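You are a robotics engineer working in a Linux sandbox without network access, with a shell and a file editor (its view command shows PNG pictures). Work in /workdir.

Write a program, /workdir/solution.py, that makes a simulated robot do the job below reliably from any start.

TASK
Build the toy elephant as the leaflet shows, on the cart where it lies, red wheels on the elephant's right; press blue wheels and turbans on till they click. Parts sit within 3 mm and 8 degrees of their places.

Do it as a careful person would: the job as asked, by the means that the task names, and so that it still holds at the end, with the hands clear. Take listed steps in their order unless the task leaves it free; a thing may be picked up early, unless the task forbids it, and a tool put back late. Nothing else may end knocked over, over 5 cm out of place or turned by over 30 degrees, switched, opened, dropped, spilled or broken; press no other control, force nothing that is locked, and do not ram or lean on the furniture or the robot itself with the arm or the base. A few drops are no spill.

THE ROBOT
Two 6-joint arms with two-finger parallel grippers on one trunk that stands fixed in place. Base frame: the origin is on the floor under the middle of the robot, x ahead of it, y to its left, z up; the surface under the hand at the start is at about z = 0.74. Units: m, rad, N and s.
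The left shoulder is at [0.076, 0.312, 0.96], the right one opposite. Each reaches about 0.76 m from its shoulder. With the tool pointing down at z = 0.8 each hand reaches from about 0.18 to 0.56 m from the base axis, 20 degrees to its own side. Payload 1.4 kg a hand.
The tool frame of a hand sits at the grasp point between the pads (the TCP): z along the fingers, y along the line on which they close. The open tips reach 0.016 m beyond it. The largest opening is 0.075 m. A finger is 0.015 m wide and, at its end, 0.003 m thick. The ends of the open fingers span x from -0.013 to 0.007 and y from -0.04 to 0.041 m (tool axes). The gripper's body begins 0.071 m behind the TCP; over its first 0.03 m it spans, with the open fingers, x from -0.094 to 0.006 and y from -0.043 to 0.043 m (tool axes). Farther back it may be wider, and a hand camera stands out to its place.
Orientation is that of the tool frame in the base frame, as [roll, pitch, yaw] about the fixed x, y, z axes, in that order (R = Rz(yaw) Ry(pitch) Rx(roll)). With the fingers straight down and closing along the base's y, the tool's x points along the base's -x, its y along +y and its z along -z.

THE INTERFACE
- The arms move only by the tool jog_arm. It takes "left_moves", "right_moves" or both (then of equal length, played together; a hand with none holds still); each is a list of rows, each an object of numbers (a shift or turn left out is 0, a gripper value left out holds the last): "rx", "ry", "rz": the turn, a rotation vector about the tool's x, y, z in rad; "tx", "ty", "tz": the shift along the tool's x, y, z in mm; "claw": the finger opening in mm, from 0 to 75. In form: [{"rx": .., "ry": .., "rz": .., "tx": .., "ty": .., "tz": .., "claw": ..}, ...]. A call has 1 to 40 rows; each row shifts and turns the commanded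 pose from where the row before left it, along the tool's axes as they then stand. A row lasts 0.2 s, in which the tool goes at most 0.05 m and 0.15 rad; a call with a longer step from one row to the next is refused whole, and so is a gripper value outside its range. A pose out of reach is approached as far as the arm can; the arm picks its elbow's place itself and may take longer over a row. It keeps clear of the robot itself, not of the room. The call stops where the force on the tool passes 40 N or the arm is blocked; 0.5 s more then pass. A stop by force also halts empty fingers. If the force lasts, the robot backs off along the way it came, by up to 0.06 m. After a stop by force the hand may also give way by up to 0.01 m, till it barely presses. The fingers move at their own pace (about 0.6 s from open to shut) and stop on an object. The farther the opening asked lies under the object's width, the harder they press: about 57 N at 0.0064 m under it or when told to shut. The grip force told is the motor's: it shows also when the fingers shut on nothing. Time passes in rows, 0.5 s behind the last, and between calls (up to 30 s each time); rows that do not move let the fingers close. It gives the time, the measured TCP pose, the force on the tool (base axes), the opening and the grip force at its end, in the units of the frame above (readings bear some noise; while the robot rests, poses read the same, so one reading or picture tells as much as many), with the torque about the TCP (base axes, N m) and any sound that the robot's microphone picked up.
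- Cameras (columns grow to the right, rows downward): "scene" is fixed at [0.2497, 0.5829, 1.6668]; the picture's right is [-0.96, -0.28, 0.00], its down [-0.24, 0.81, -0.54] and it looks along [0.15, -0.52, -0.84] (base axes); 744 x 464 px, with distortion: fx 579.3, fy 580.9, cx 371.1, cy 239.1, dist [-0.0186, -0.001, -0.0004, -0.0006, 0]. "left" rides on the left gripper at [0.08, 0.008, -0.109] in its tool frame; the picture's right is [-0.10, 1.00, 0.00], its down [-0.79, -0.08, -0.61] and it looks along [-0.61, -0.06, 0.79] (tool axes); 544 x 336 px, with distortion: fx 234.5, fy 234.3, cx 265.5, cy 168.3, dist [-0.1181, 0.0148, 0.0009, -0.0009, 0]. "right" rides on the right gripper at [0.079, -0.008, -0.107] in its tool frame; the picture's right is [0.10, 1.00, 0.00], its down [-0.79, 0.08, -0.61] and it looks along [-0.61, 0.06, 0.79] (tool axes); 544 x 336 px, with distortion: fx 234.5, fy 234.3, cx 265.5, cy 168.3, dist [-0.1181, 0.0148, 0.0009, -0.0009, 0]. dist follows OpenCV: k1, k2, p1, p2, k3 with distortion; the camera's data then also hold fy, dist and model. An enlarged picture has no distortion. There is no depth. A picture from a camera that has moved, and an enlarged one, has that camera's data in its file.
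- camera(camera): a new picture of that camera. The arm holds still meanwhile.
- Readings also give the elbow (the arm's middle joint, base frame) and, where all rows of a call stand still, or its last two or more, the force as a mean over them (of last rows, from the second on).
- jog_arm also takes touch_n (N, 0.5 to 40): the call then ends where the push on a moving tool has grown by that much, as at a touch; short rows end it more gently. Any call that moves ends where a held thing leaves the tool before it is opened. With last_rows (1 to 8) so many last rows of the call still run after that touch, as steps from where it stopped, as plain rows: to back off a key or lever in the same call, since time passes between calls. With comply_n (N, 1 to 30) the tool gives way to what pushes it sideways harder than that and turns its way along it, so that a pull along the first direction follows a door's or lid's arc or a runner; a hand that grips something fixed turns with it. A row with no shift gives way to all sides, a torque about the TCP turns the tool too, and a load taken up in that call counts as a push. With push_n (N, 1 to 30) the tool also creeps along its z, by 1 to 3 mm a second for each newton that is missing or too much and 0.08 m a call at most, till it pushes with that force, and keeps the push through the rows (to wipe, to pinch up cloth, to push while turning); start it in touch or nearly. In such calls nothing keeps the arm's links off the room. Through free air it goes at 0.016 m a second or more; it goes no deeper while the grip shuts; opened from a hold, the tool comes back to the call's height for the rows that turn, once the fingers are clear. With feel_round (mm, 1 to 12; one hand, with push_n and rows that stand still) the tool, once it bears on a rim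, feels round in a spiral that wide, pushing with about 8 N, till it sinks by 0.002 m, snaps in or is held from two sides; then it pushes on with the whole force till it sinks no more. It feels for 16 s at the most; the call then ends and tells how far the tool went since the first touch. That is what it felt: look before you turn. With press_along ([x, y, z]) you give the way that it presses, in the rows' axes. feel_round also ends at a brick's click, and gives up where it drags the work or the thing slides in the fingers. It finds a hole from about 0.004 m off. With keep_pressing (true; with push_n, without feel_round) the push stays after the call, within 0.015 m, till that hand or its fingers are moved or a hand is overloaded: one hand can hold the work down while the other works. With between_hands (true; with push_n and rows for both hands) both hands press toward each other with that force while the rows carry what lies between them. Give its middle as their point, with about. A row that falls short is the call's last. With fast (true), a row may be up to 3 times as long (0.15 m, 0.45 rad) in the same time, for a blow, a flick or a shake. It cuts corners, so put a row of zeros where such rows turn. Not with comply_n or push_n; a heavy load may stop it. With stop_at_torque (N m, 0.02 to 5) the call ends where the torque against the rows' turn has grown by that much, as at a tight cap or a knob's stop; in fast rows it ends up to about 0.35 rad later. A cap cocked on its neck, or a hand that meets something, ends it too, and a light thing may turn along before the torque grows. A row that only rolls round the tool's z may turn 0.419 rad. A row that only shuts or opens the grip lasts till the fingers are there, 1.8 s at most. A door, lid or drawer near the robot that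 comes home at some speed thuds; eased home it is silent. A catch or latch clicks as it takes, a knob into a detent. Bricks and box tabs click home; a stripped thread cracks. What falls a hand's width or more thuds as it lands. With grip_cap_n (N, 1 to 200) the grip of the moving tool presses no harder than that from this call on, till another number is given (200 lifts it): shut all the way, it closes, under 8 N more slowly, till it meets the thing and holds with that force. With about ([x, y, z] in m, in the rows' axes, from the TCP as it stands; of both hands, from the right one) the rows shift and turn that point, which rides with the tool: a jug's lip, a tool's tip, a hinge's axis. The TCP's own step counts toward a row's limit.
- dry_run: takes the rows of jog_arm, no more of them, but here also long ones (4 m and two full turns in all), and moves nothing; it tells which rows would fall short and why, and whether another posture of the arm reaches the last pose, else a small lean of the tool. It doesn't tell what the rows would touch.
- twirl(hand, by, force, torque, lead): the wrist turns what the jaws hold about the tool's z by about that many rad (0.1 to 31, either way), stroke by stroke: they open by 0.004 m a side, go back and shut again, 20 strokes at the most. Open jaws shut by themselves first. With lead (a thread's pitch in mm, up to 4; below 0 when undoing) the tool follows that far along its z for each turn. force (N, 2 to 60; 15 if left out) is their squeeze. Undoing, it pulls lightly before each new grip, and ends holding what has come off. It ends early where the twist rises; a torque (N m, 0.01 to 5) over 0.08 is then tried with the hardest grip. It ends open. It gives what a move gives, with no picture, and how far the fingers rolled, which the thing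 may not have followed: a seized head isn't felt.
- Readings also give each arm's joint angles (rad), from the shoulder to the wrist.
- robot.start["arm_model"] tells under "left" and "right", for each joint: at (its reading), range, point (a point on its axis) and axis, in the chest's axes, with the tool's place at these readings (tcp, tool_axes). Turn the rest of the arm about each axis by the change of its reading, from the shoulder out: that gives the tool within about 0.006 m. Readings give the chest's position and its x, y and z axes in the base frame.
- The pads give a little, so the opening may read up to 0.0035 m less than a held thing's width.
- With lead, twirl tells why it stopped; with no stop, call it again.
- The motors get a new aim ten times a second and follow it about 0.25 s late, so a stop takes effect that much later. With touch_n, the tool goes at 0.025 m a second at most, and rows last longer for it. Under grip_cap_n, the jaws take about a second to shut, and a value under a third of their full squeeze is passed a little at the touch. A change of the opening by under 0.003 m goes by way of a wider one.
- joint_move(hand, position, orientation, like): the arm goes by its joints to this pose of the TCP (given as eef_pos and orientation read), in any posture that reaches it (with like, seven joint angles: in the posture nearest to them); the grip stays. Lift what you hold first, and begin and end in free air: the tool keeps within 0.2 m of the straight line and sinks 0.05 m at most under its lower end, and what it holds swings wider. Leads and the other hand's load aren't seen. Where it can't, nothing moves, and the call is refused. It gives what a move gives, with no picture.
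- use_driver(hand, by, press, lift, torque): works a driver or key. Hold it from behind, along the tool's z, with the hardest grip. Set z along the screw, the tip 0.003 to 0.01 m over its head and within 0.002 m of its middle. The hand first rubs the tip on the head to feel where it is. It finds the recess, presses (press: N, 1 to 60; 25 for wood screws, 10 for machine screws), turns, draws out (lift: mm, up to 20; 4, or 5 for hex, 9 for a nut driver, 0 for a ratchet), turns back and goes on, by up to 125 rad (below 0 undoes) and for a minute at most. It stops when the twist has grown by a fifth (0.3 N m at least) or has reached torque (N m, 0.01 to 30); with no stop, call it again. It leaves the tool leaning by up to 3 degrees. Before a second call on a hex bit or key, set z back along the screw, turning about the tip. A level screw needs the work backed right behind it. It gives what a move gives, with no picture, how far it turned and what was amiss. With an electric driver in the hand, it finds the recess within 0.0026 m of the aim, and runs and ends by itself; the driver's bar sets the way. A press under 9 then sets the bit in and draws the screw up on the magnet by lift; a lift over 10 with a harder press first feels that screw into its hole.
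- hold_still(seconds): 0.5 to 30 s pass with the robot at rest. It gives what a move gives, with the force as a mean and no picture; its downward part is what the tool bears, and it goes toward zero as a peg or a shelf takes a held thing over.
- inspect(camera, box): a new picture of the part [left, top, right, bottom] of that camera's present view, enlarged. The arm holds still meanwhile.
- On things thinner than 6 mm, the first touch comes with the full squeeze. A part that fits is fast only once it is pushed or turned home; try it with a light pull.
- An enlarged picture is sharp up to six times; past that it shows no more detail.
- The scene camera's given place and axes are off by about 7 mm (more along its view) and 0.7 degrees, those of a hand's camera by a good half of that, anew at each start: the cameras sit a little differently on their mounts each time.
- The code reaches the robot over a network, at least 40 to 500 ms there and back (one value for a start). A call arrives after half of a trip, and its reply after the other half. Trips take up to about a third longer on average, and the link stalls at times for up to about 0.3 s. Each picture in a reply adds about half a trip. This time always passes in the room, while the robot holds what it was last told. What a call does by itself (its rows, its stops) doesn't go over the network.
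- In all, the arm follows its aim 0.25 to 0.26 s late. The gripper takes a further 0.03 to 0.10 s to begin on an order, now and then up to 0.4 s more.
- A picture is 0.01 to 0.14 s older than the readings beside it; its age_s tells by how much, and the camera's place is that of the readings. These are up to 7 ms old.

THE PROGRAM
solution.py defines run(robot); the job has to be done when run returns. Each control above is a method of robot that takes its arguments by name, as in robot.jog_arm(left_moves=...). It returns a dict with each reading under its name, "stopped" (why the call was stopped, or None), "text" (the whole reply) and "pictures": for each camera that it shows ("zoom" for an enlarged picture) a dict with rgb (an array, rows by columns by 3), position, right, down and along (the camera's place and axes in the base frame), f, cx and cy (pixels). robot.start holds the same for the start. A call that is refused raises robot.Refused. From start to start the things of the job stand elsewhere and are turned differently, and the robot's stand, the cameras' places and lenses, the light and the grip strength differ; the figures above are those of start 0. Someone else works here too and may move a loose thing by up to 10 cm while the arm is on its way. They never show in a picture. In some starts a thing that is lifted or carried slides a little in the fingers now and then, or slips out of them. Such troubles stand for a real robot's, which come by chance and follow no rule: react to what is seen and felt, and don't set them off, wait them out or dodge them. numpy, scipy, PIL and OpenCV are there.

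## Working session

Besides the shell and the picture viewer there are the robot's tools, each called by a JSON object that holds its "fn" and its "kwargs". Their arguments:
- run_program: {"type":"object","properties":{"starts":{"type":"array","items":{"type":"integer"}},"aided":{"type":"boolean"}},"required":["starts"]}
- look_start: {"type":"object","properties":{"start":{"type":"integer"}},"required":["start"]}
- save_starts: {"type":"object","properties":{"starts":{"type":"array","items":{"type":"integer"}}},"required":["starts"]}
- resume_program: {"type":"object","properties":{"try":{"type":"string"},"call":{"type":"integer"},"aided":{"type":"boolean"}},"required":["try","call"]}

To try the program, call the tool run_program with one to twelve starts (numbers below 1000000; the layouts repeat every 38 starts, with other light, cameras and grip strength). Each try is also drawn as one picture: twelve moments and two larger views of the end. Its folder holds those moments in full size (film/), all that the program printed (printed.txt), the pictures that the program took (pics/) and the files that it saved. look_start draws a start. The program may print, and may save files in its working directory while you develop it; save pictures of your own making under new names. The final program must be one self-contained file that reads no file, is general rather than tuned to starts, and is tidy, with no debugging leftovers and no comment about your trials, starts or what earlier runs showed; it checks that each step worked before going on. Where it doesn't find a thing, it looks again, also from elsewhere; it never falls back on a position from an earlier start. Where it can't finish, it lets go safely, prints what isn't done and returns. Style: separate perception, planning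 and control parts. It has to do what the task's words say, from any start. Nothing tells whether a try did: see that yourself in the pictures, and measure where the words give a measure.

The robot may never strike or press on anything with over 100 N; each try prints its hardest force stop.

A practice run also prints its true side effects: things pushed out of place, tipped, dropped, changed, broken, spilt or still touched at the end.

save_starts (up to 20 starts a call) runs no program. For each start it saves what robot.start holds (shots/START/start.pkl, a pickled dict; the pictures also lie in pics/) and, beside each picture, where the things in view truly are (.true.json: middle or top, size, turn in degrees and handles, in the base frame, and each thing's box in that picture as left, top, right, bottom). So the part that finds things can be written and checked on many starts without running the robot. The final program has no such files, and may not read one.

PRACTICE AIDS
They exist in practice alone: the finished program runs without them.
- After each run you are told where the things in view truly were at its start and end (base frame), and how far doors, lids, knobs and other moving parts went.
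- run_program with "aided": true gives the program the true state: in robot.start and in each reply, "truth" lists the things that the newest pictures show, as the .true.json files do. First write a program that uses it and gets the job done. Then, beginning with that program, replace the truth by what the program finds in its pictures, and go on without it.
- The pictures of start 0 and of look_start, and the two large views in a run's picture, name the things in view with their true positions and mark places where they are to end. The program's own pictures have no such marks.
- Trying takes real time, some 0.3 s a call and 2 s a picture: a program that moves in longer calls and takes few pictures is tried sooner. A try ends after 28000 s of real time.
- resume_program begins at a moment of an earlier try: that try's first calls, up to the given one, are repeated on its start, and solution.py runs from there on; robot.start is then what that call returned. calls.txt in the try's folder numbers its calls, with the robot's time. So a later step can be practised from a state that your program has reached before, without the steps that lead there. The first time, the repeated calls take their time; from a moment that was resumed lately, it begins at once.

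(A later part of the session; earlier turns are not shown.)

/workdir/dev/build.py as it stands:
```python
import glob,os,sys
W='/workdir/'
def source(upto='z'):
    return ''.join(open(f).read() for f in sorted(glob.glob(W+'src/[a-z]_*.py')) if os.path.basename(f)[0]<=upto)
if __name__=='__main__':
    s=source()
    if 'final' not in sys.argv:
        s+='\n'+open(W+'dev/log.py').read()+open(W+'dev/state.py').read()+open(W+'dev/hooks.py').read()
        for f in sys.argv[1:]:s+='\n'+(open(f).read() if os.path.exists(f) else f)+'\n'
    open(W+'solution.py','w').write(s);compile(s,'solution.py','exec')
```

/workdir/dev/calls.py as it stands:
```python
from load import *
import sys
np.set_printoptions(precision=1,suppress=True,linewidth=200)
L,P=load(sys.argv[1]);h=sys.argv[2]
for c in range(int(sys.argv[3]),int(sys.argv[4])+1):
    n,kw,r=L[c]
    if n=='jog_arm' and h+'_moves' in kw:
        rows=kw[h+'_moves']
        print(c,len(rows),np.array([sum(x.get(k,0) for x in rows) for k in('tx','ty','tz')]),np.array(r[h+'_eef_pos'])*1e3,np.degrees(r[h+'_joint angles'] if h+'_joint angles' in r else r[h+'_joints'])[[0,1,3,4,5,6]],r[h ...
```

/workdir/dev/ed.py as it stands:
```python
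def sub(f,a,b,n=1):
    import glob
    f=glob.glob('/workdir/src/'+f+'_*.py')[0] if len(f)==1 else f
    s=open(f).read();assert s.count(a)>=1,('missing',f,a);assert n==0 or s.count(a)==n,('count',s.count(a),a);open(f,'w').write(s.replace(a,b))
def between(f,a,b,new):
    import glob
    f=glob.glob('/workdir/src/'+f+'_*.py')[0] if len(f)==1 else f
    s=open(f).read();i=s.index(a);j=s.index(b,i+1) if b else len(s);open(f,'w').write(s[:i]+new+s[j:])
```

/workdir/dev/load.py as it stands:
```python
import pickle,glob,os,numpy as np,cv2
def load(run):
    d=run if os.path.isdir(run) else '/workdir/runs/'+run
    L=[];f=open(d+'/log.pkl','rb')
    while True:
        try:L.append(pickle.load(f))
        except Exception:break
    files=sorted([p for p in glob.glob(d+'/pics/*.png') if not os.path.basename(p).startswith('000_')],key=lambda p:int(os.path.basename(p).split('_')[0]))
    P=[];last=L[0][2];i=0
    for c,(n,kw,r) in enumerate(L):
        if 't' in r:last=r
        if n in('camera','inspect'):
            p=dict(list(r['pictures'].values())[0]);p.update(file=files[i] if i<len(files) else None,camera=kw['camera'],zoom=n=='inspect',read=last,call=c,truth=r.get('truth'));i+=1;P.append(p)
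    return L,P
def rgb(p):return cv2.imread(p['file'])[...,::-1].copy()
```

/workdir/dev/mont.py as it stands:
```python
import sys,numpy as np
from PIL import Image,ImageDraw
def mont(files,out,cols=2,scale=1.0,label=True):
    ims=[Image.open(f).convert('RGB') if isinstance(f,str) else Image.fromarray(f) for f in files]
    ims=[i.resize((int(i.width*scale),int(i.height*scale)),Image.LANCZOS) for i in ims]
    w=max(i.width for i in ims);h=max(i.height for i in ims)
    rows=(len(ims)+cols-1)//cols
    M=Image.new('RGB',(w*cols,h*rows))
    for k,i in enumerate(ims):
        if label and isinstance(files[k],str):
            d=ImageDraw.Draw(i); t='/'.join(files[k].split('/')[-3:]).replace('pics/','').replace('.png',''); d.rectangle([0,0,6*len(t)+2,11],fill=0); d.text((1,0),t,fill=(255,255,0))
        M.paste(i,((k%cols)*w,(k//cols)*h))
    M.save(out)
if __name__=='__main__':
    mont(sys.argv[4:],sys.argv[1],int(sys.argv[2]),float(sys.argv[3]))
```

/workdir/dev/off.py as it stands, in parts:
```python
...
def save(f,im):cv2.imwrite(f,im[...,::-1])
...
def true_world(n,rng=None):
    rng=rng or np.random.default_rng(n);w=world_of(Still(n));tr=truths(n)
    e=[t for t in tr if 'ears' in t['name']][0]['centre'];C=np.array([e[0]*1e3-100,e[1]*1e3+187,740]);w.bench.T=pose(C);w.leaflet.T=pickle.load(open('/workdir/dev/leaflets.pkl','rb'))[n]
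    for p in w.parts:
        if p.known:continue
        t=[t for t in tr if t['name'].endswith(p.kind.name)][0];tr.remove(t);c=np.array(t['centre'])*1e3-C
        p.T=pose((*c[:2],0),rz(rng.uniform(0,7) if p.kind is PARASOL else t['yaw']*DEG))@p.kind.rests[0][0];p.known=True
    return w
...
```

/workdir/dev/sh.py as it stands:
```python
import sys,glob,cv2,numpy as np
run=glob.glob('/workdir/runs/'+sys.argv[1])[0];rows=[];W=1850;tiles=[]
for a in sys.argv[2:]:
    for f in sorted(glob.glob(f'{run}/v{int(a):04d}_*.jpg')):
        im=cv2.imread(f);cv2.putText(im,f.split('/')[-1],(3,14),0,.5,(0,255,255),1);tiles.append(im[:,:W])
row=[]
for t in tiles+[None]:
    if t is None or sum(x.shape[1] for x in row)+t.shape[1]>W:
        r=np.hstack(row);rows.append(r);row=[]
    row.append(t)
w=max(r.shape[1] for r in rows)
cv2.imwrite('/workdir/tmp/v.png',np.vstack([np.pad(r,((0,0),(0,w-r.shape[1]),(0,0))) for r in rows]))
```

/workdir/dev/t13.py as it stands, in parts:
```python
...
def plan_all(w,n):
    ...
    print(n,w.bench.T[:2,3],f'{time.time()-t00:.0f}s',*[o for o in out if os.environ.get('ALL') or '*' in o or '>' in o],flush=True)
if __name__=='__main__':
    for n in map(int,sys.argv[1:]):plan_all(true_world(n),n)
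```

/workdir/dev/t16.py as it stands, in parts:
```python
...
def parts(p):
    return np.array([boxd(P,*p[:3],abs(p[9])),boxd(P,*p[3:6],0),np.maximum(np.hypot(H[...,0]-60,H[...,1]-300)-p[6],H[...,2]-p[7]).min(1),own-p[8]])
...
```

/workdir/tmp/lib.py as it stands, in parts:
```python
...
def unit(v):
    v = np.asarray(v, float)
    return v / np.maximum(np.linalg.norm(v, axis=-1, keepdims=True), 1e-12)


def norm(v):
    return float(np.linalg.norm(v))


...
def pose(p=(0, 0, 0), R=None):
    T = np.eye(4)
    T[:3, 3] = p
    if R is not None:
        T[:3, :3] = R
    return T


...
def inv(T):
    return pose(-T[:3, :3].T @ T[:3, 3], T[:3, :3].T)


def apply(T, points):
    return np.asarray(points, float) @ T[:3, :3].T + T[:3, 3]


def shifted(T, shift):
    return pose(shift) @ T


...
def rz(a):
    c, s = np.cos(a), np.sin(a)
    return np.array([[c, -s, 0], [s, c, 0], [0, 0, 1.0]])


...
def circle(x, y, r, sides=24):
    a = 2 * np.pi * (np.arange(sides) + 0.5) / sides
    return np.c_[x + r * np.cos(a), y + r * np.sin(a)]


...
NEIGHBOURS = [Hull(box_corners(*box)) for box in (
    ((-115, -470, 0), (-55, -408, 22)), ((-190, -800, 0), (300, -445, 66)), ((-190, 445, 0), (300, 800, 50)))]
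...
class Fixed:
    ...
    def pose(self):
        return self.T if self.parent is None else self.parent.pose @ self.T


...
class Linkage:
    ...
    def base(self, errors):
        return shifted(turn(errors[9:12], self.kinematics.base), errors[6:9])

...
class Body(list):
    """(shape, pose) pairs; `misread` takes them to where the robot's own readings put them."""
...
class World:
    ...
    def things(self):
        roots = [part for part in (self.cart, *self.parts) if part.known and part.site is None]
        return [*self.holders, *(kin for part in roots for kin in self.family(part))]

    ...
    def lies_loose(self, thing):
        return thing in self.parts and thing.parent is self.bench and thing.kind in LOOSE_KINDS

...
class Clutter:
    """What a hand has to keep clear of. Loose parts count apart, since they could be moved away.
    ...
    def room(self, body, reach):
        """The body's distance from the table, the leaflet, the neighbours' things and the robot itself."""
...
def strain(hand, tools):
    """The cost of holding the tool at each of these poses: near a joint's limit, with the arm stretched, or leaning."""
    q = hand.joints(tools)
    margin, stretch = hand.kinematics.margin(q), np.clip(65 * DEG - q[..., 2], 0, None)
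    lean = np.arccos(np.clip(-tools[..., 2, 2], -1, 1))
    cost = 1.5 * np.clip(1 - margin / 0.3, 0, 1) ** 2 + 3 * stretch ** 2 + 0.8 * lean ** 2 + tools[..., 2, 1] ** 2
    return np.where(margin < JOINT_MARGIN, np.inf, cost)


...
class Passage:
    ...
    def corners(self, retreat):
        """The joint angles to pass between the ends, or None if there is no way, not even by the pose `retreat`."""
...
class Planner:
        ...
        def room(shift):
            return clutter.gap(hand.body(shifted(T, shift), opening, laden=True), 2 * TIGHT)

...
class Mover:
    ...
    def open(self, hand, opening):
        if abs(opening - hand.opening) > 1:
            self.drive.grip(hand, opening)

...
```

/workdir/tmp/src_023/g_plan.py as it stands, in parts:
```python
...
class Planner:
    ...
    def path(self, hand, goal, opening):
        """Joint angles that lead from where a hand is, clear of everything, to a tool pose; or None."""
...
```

```bash
cd /workdir/dev && python calls.py 025_start5 right 188 200 turban; cd ..; python dev/sh.py 025_start5 193 249
```

```text
189 20 [-104.4  118.2   97.1] [507.6 -54.4 778.3] [21.7 68.7 45.1 69.3 83.4 96.2] [-3.2, -2.2, 0.1] 0.0651 [([0.313, -0.233, 0.748], 13.0, 0)]
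190 2 [0 0 0] [507.9 -54.3 778.3] [21.7 68.6 45.2 69.1 83.5 96.2] [-1.1, -0.6, -0.2] 0.039 [([0.313, -0.233, 0.748], 13.0, 0)]
191 8 [34.1 10.   3.6] [510.1 -20.2 778.8] [25.2 76.1 29.9 76.3 83.7 99.9] [1.2, -0.3, 1.1] 0.039 [([0.313, -0.233, 0.748], 13.0, 0)]
194 2 [ 2.3 -4.8  8.5] [508.  -18.3 772.8] [ 25.5  77.3  28.9  76.6  83.7 100.3] [5.9, 2.4, -0.4] 0.0394 [([0.506, -0.013, 0.748], -134.0, 0), ([0.313, -0.233, 0.748], 13.0, 0)]
195 1 [-0.1 -1.4  0.7] [507.7 -18.6 771.5] [ 25.5  77.2  29.3  76.4  83.7 100.2] [0.0, -0.5, -0.1] 0.039 [([0.506, -0.013, 0.748], -134.0, 0), ([0.313, -0.233, 0.748], 13.0, 0)]
196 2 [ 0.4 -1.3  0.4] [509.3 -17.4 772.1] [ 25.5  77.2  29.3  75.9  83.8 100. ] [6.7, 2.5, -0.7] 0.0394 [([0.506, -0.013, 0.748], -134.0, 0), ([0.313, -0.233, 0.748], 13.0, 0)]
197 1 [-0.1 -1.4  0.7] [502.7 -20.7 765.8] [ 25.6  79.3  26.5  78.9  83.8 100.1] [-4.7, -3.0, 0.8] 0.0394 [([0.506, -0.013, 0.748], -134.0, 0), ([0.313, -0.233, 0.748], 13.0, 0)]
198 2 [-6.8 -8.9 14.5] [505.6 -20.7 761.3] [ 25.4  77.5  31.   75.1  83.8 100.5] [-5.8, -2.5, 0.6] 0.0394 [([0.502, -0.014, 0.748], -134.0, 0), ([0.313, -0.233, 0.748], 13.0, 0)]
199 2 [0 0 0] [502.4 -22.7 756.8] [ 25.4  79.9  27.3  78.   83.9 100.6] [4.5, 2.1, -0.7] 0.0445 [([0.502, -0.014, 0.748], -134.0, 0), ([0.313, -0.233, 0.748], 13.0, 0)]
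200 6 [ -4.  -11.6  -1. ] [483.6 -34.6 756. ] [ 25.1  78.8  30.   81.4  83.9 100.7] [-7.2, -2.6, 0.6] 0.0445 [([0.483, -0.016, 0.748], -147.0, 0), ([0.313, -0.233, 0.748], 13.0, 0)]
```

View /workdir/tmp/v.png

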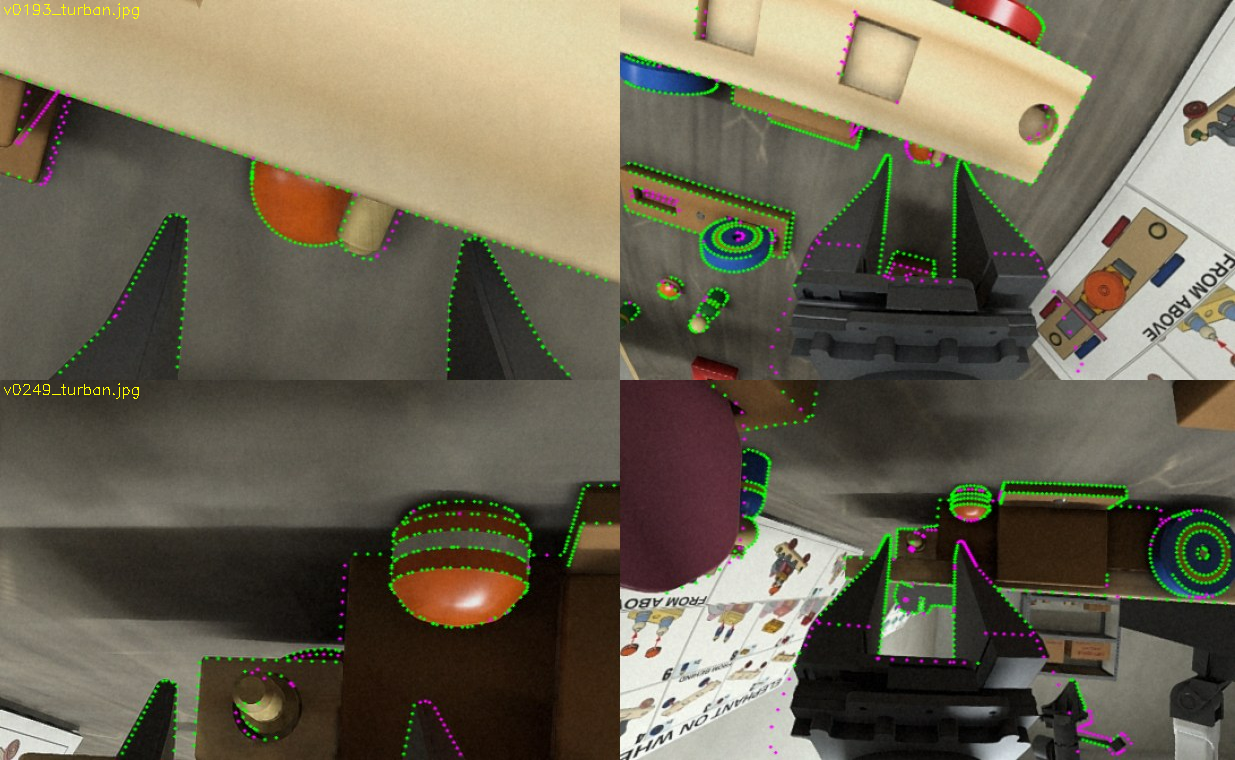

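```bash
cd /workdir && cat > tmp/e.py <<'E'
from ed import *
sub('g','+ 3 * stretch ** 2','+ 9 * stretch ** 2')
E
PYTHONPATH=dev python tmp/e.py && cd dev && sed -n 30,80p off.py; (python t13.py 0 1 2 3 4 5 6 7 > ../tmp/p1.txt 2>&1 &) ; timeout 570 python t13.py 8 9 10 11 12 13 14 > ../tmp/p2.txt 2>&1; cat ../tmp/p1.txt ../tmp/p2.txt
```

```text
        s.n+=1;p=s.start['pictures'][camera];k=min(2.5,p['rgb'].shape[1]/(box[2]-box[0]))
        im=cv2.resize(np.asarray(p['rgb'])[box[1]:box[3],box[0]:box[2]],None,fx=k,fy=k,interpolation=cv2.INTER_CUBIC)
        return {'pictures':{'zoom':dict(p,rgb=im,f=p['f']*k,fy=p['fy']*k,cx=(p['cx']-box[0])*k,cy=(p['cy']-box[1])*k)}}
def world_of(r):
    w=World(r)
    for n,h in w.hands.items():h.read(h.kinematics.inverse(tool_reading(r.start,n)),np.zeros(6),75)
    return w
def true_world(n,rng=None):
    rng=rng or np.random.default_rng(n);w=world_of(Still(n));tr=truths(n)
    e=[t for t in tr if 'ears' in t['name']][0]['centre'];C=np.array([e[0]*1e3-100,e[1]*1e3+187,740]);w.bench.T=pose(C);w.leaflet.T=pickle.load(open('/workdir/dev/leaflets.pkl','rb'))[n]
    for p in w.parts:
        if p.known:continue
        t=[t for t in tr if t['name'].endswith(p.kind.name)][0];tr.remove(t);c=np.array(t['centre'])*1e3-C
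        p.T=pose((*c[:2],0),rz(rng.uniform(0,7) if p.kind is PARASOL else t['yaw']*DEG))@p.kind.rests[0][0];p.known=True
    return w
def put_hand(h,T,o=None):h.read(h.exact_joints(T),np.zeros(6),h.opening if o is None else o)
def lean(T):return np.arccos(-T[2,2])/DEG*(1 if T[2,0]<0 else -1)
class FakePic(Picture):
    def __init__(s,f,W=480,H=360):
        super().__init__(dict(rgb=np.zeros((H,W,3)),f=f,cx=W/2,cy=H/2),None)
def render(w,bodies,at,az,el,dist=700,f=800):
    out=rz(az*DEG)@ry(-el*DEG)@X;R=tool_axes(-out,np.cross(Z,out));eye=pose(at+dist*out,R);p=FakePic(f)
    st=Stage(p,eye,[(t.shape,t.pose) for t in w.things()]+[b for body in bodies for b in body])
    u,v=np.meshgrid(np.arange(480),np.arange(360));rays=p.rays(np.c_[u.ravel(),v.ravel()].astype(float))@R.T
    c=np.vstack([st.cast(rays[i:i+20000])[1] for i in range(0,len(rays),20000)])
    return (255*(c/255)**.7).reshape(360,480,3).astype(np.uint8)
0 [433.  80.] 76s clear-sad:l0.0(0,0)> clear-rid:r0.0(0,0)> clear-par:r0.1(15,11)>
1 [483. 130.] 59s rid:l8.2(50,50)>[6s] par:r7.4(28,21)>
2 [433.  80.] 42s clear-ele:l0.0(10,10)>
3 [433.  80.] 52s clear-sad:l0.3(10,10)> ele:l3.3(20,20)> par:r7.2(-1,-1)>
4 [533. 130.] 71s clear-tur:l1.8(-10,-10)> clear-ele:l3.5(40,40)> clear-gua:l0.4(20,20)>[9s] sad:l5.9(50,50)> rid:l6.4(50,50)>[8s]
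5 [433.  30.] 54s clear-tur:r4.5(-10,-10)>[6s]
6 [433.  80.] 51s par:r6.5(1,1)>
7 [483. -20.] 60s clear-tur:r2.6(30,30)> ele:l7.0(40,40)>
8 [383. 130.] 82s clear-sea:l0.5(0,0)> clear-par:r0.0(-1,-1)>
9 [383.  80.] 55s clear-gua:l0.0(0,0)>
10 [383. 180.] 88s clear-ele:l0.0(0,0)> clear-ele:r0.0(-0,0)>[30s] gua:r5.3(20,20)>[5s]
11 [433.  80.] 60s clear-rid:l0.0(0,0)> clear-gua:r0.2(20,20)>[9s]
12 [433.  30.] 73s clear-sad:l0.1(-10,-10)> clear-par:r0.0(-9,-9)>[10s]
13 [483.  80.] 68s clear-ele:l0.4(20,20)>
14 [533.  80.] 56s clear-gua:r1.3(40,40)> par:r7.1(32,29)>
```

```bash
cd /workdir/dev && cat > t47.py <<'E'
from off import *
im=np.full((800,1100,3),255,np.uint8)
def px(p):return (int(550-p[1]),int(450-p[0]))
col=dict(parasol=(255,160,0),elephant=(100,100,100),saddle=(255,0,0),seat=(200,200,0),rider=(0,0,255),guard=(0,160,0),turban=(255,0,255))
for n in range(20):
    w=true_world(n);B=inv(w.bench.pose)
    if n==0:
        for t in w.things():
            if not w.lies_loose(t):
                for p in apply(B@t.pose,t.points):cv2.circle(im,px(p),1,(180,150,120),-1)
        for z in NEIGHBOURS[:3]:cv2.rectangle(im,px(z.corners.min(0)),px(z.corners.max(0)),(0,0,0))
    for p in w.parts:
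        if w.lies_loose(p):
            q=apply(p.T,p.kind.points)[:,:2].astype(np.float32);h=cv2.convexHull(q)[:,0]
            cv2.polylines(im,[np.array([px(a) for a in h])],True,col[p.kind.name],1,cv2.LINE_AA)
            cv2.putText(im,str(n),px(q.mean(0)),0,0.35,(0,0,0))
save('/workdir/tmp/v.png',im)
E
python t47.py
```

```text
(no output)
```

View /workdir/tmp/v.png

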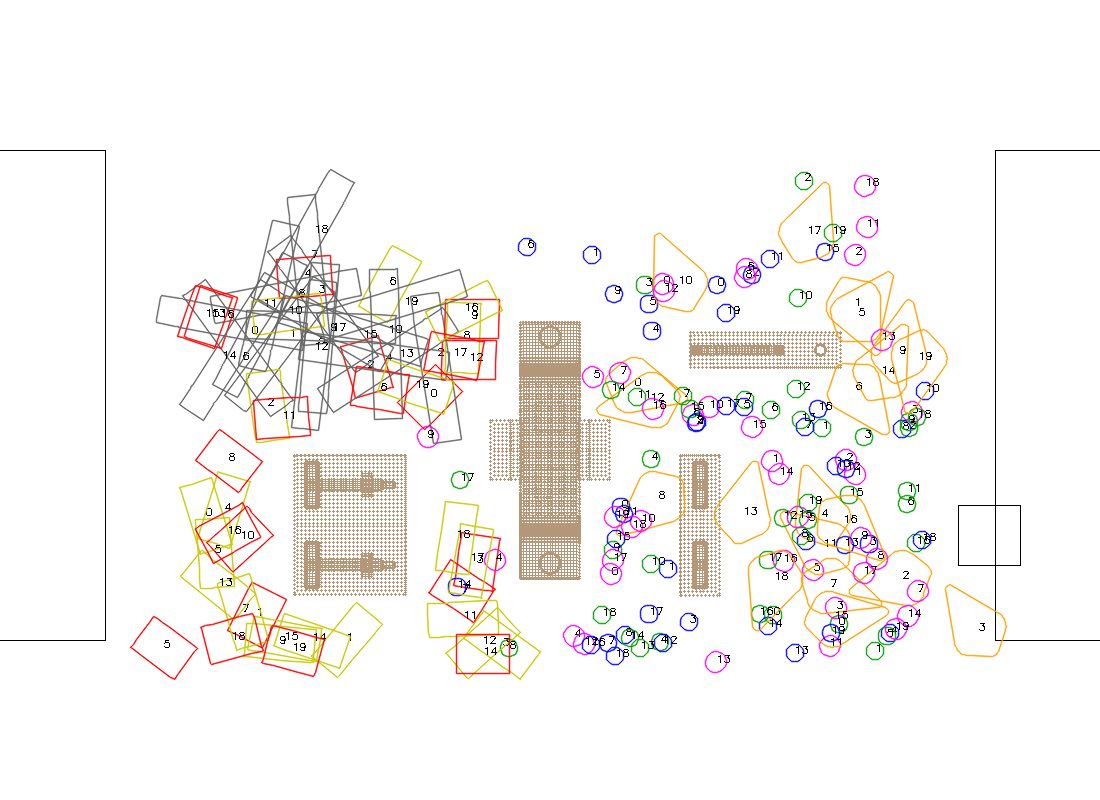

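```bash
cd /workdir/dev && cat > t48.py <<'E'
from t13 import *
def random_world(seed):
    rng=np.random.default_rng(seed);n=int(rng.integers(20));w=true_world(n);B=w.bench.pose
    if not os.path.exists('/workdir/dev/poses.pkl'):
        pickle.dump([[apply(p.T,p.kind.centre) for p in true_world(k).parts] for k in range(20)],open('/workdir/dev/poses.pkl','wb'))
    poses=pickle.load(open('/workdir/dev/poses.pkl','rb'))
    loose=[p for p in w.parts if w.lies_loose(p)]
    for p in loose:p.known=False
    moved=loose[rng.integers(len(loose))]
    for p in loose:
        cl=Clutter(w);tree=cKDTree(cl.points[:,:2])
        while True:
            c=poses[rng.integers(20)][w.parts.index(p)][:2]+rng.normal(0,18,2)
            at=apply(B,(*c,0));r=min(norm(at[:2]-h.kinematics.base[:2]) for h in w.hands.values())
            if not 190<r<590 or at[0]<225 or at[0]>640:continue
            if p is moved:c=c+rng.uniform(40,100)*unit(rng.normal(size=2))
            p.T=pose((*c,0),rz(rng.uniform(0,7)))@p.kind.rests[0][0];pts=apply(p.pose,p.points)
            if tree.query(pts[:,:2])[0].min()>4 and pts[:,0].min()>195 and cl.room(Body([(p.kind.hulls,shifted(p.pose,5*Z))]),3)>2:break
        p.known=True
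    return w
if __name__=='__main__':
    for s in range(int(sys.argv[1]),int(sys.argv[2])):plan_all(random_world(s),s)
E
cd /workdir; (cd dev; nohup python t48.py 100 150 > ../tmp/r1.txt 2>&1 &) ; python dev/build.py 'MOST_SETBACKS=3' && python dev/smoke.py 5 2>&1 | tail -15; cat tmp/r1.txt
```

```text
[621] ## The elephant is built.
91s
100 [433. 180.] 62s clear-sad:l0.0(0,0)> ele:l3.6(30,30)> par:r6.0(-1,-1)>
```

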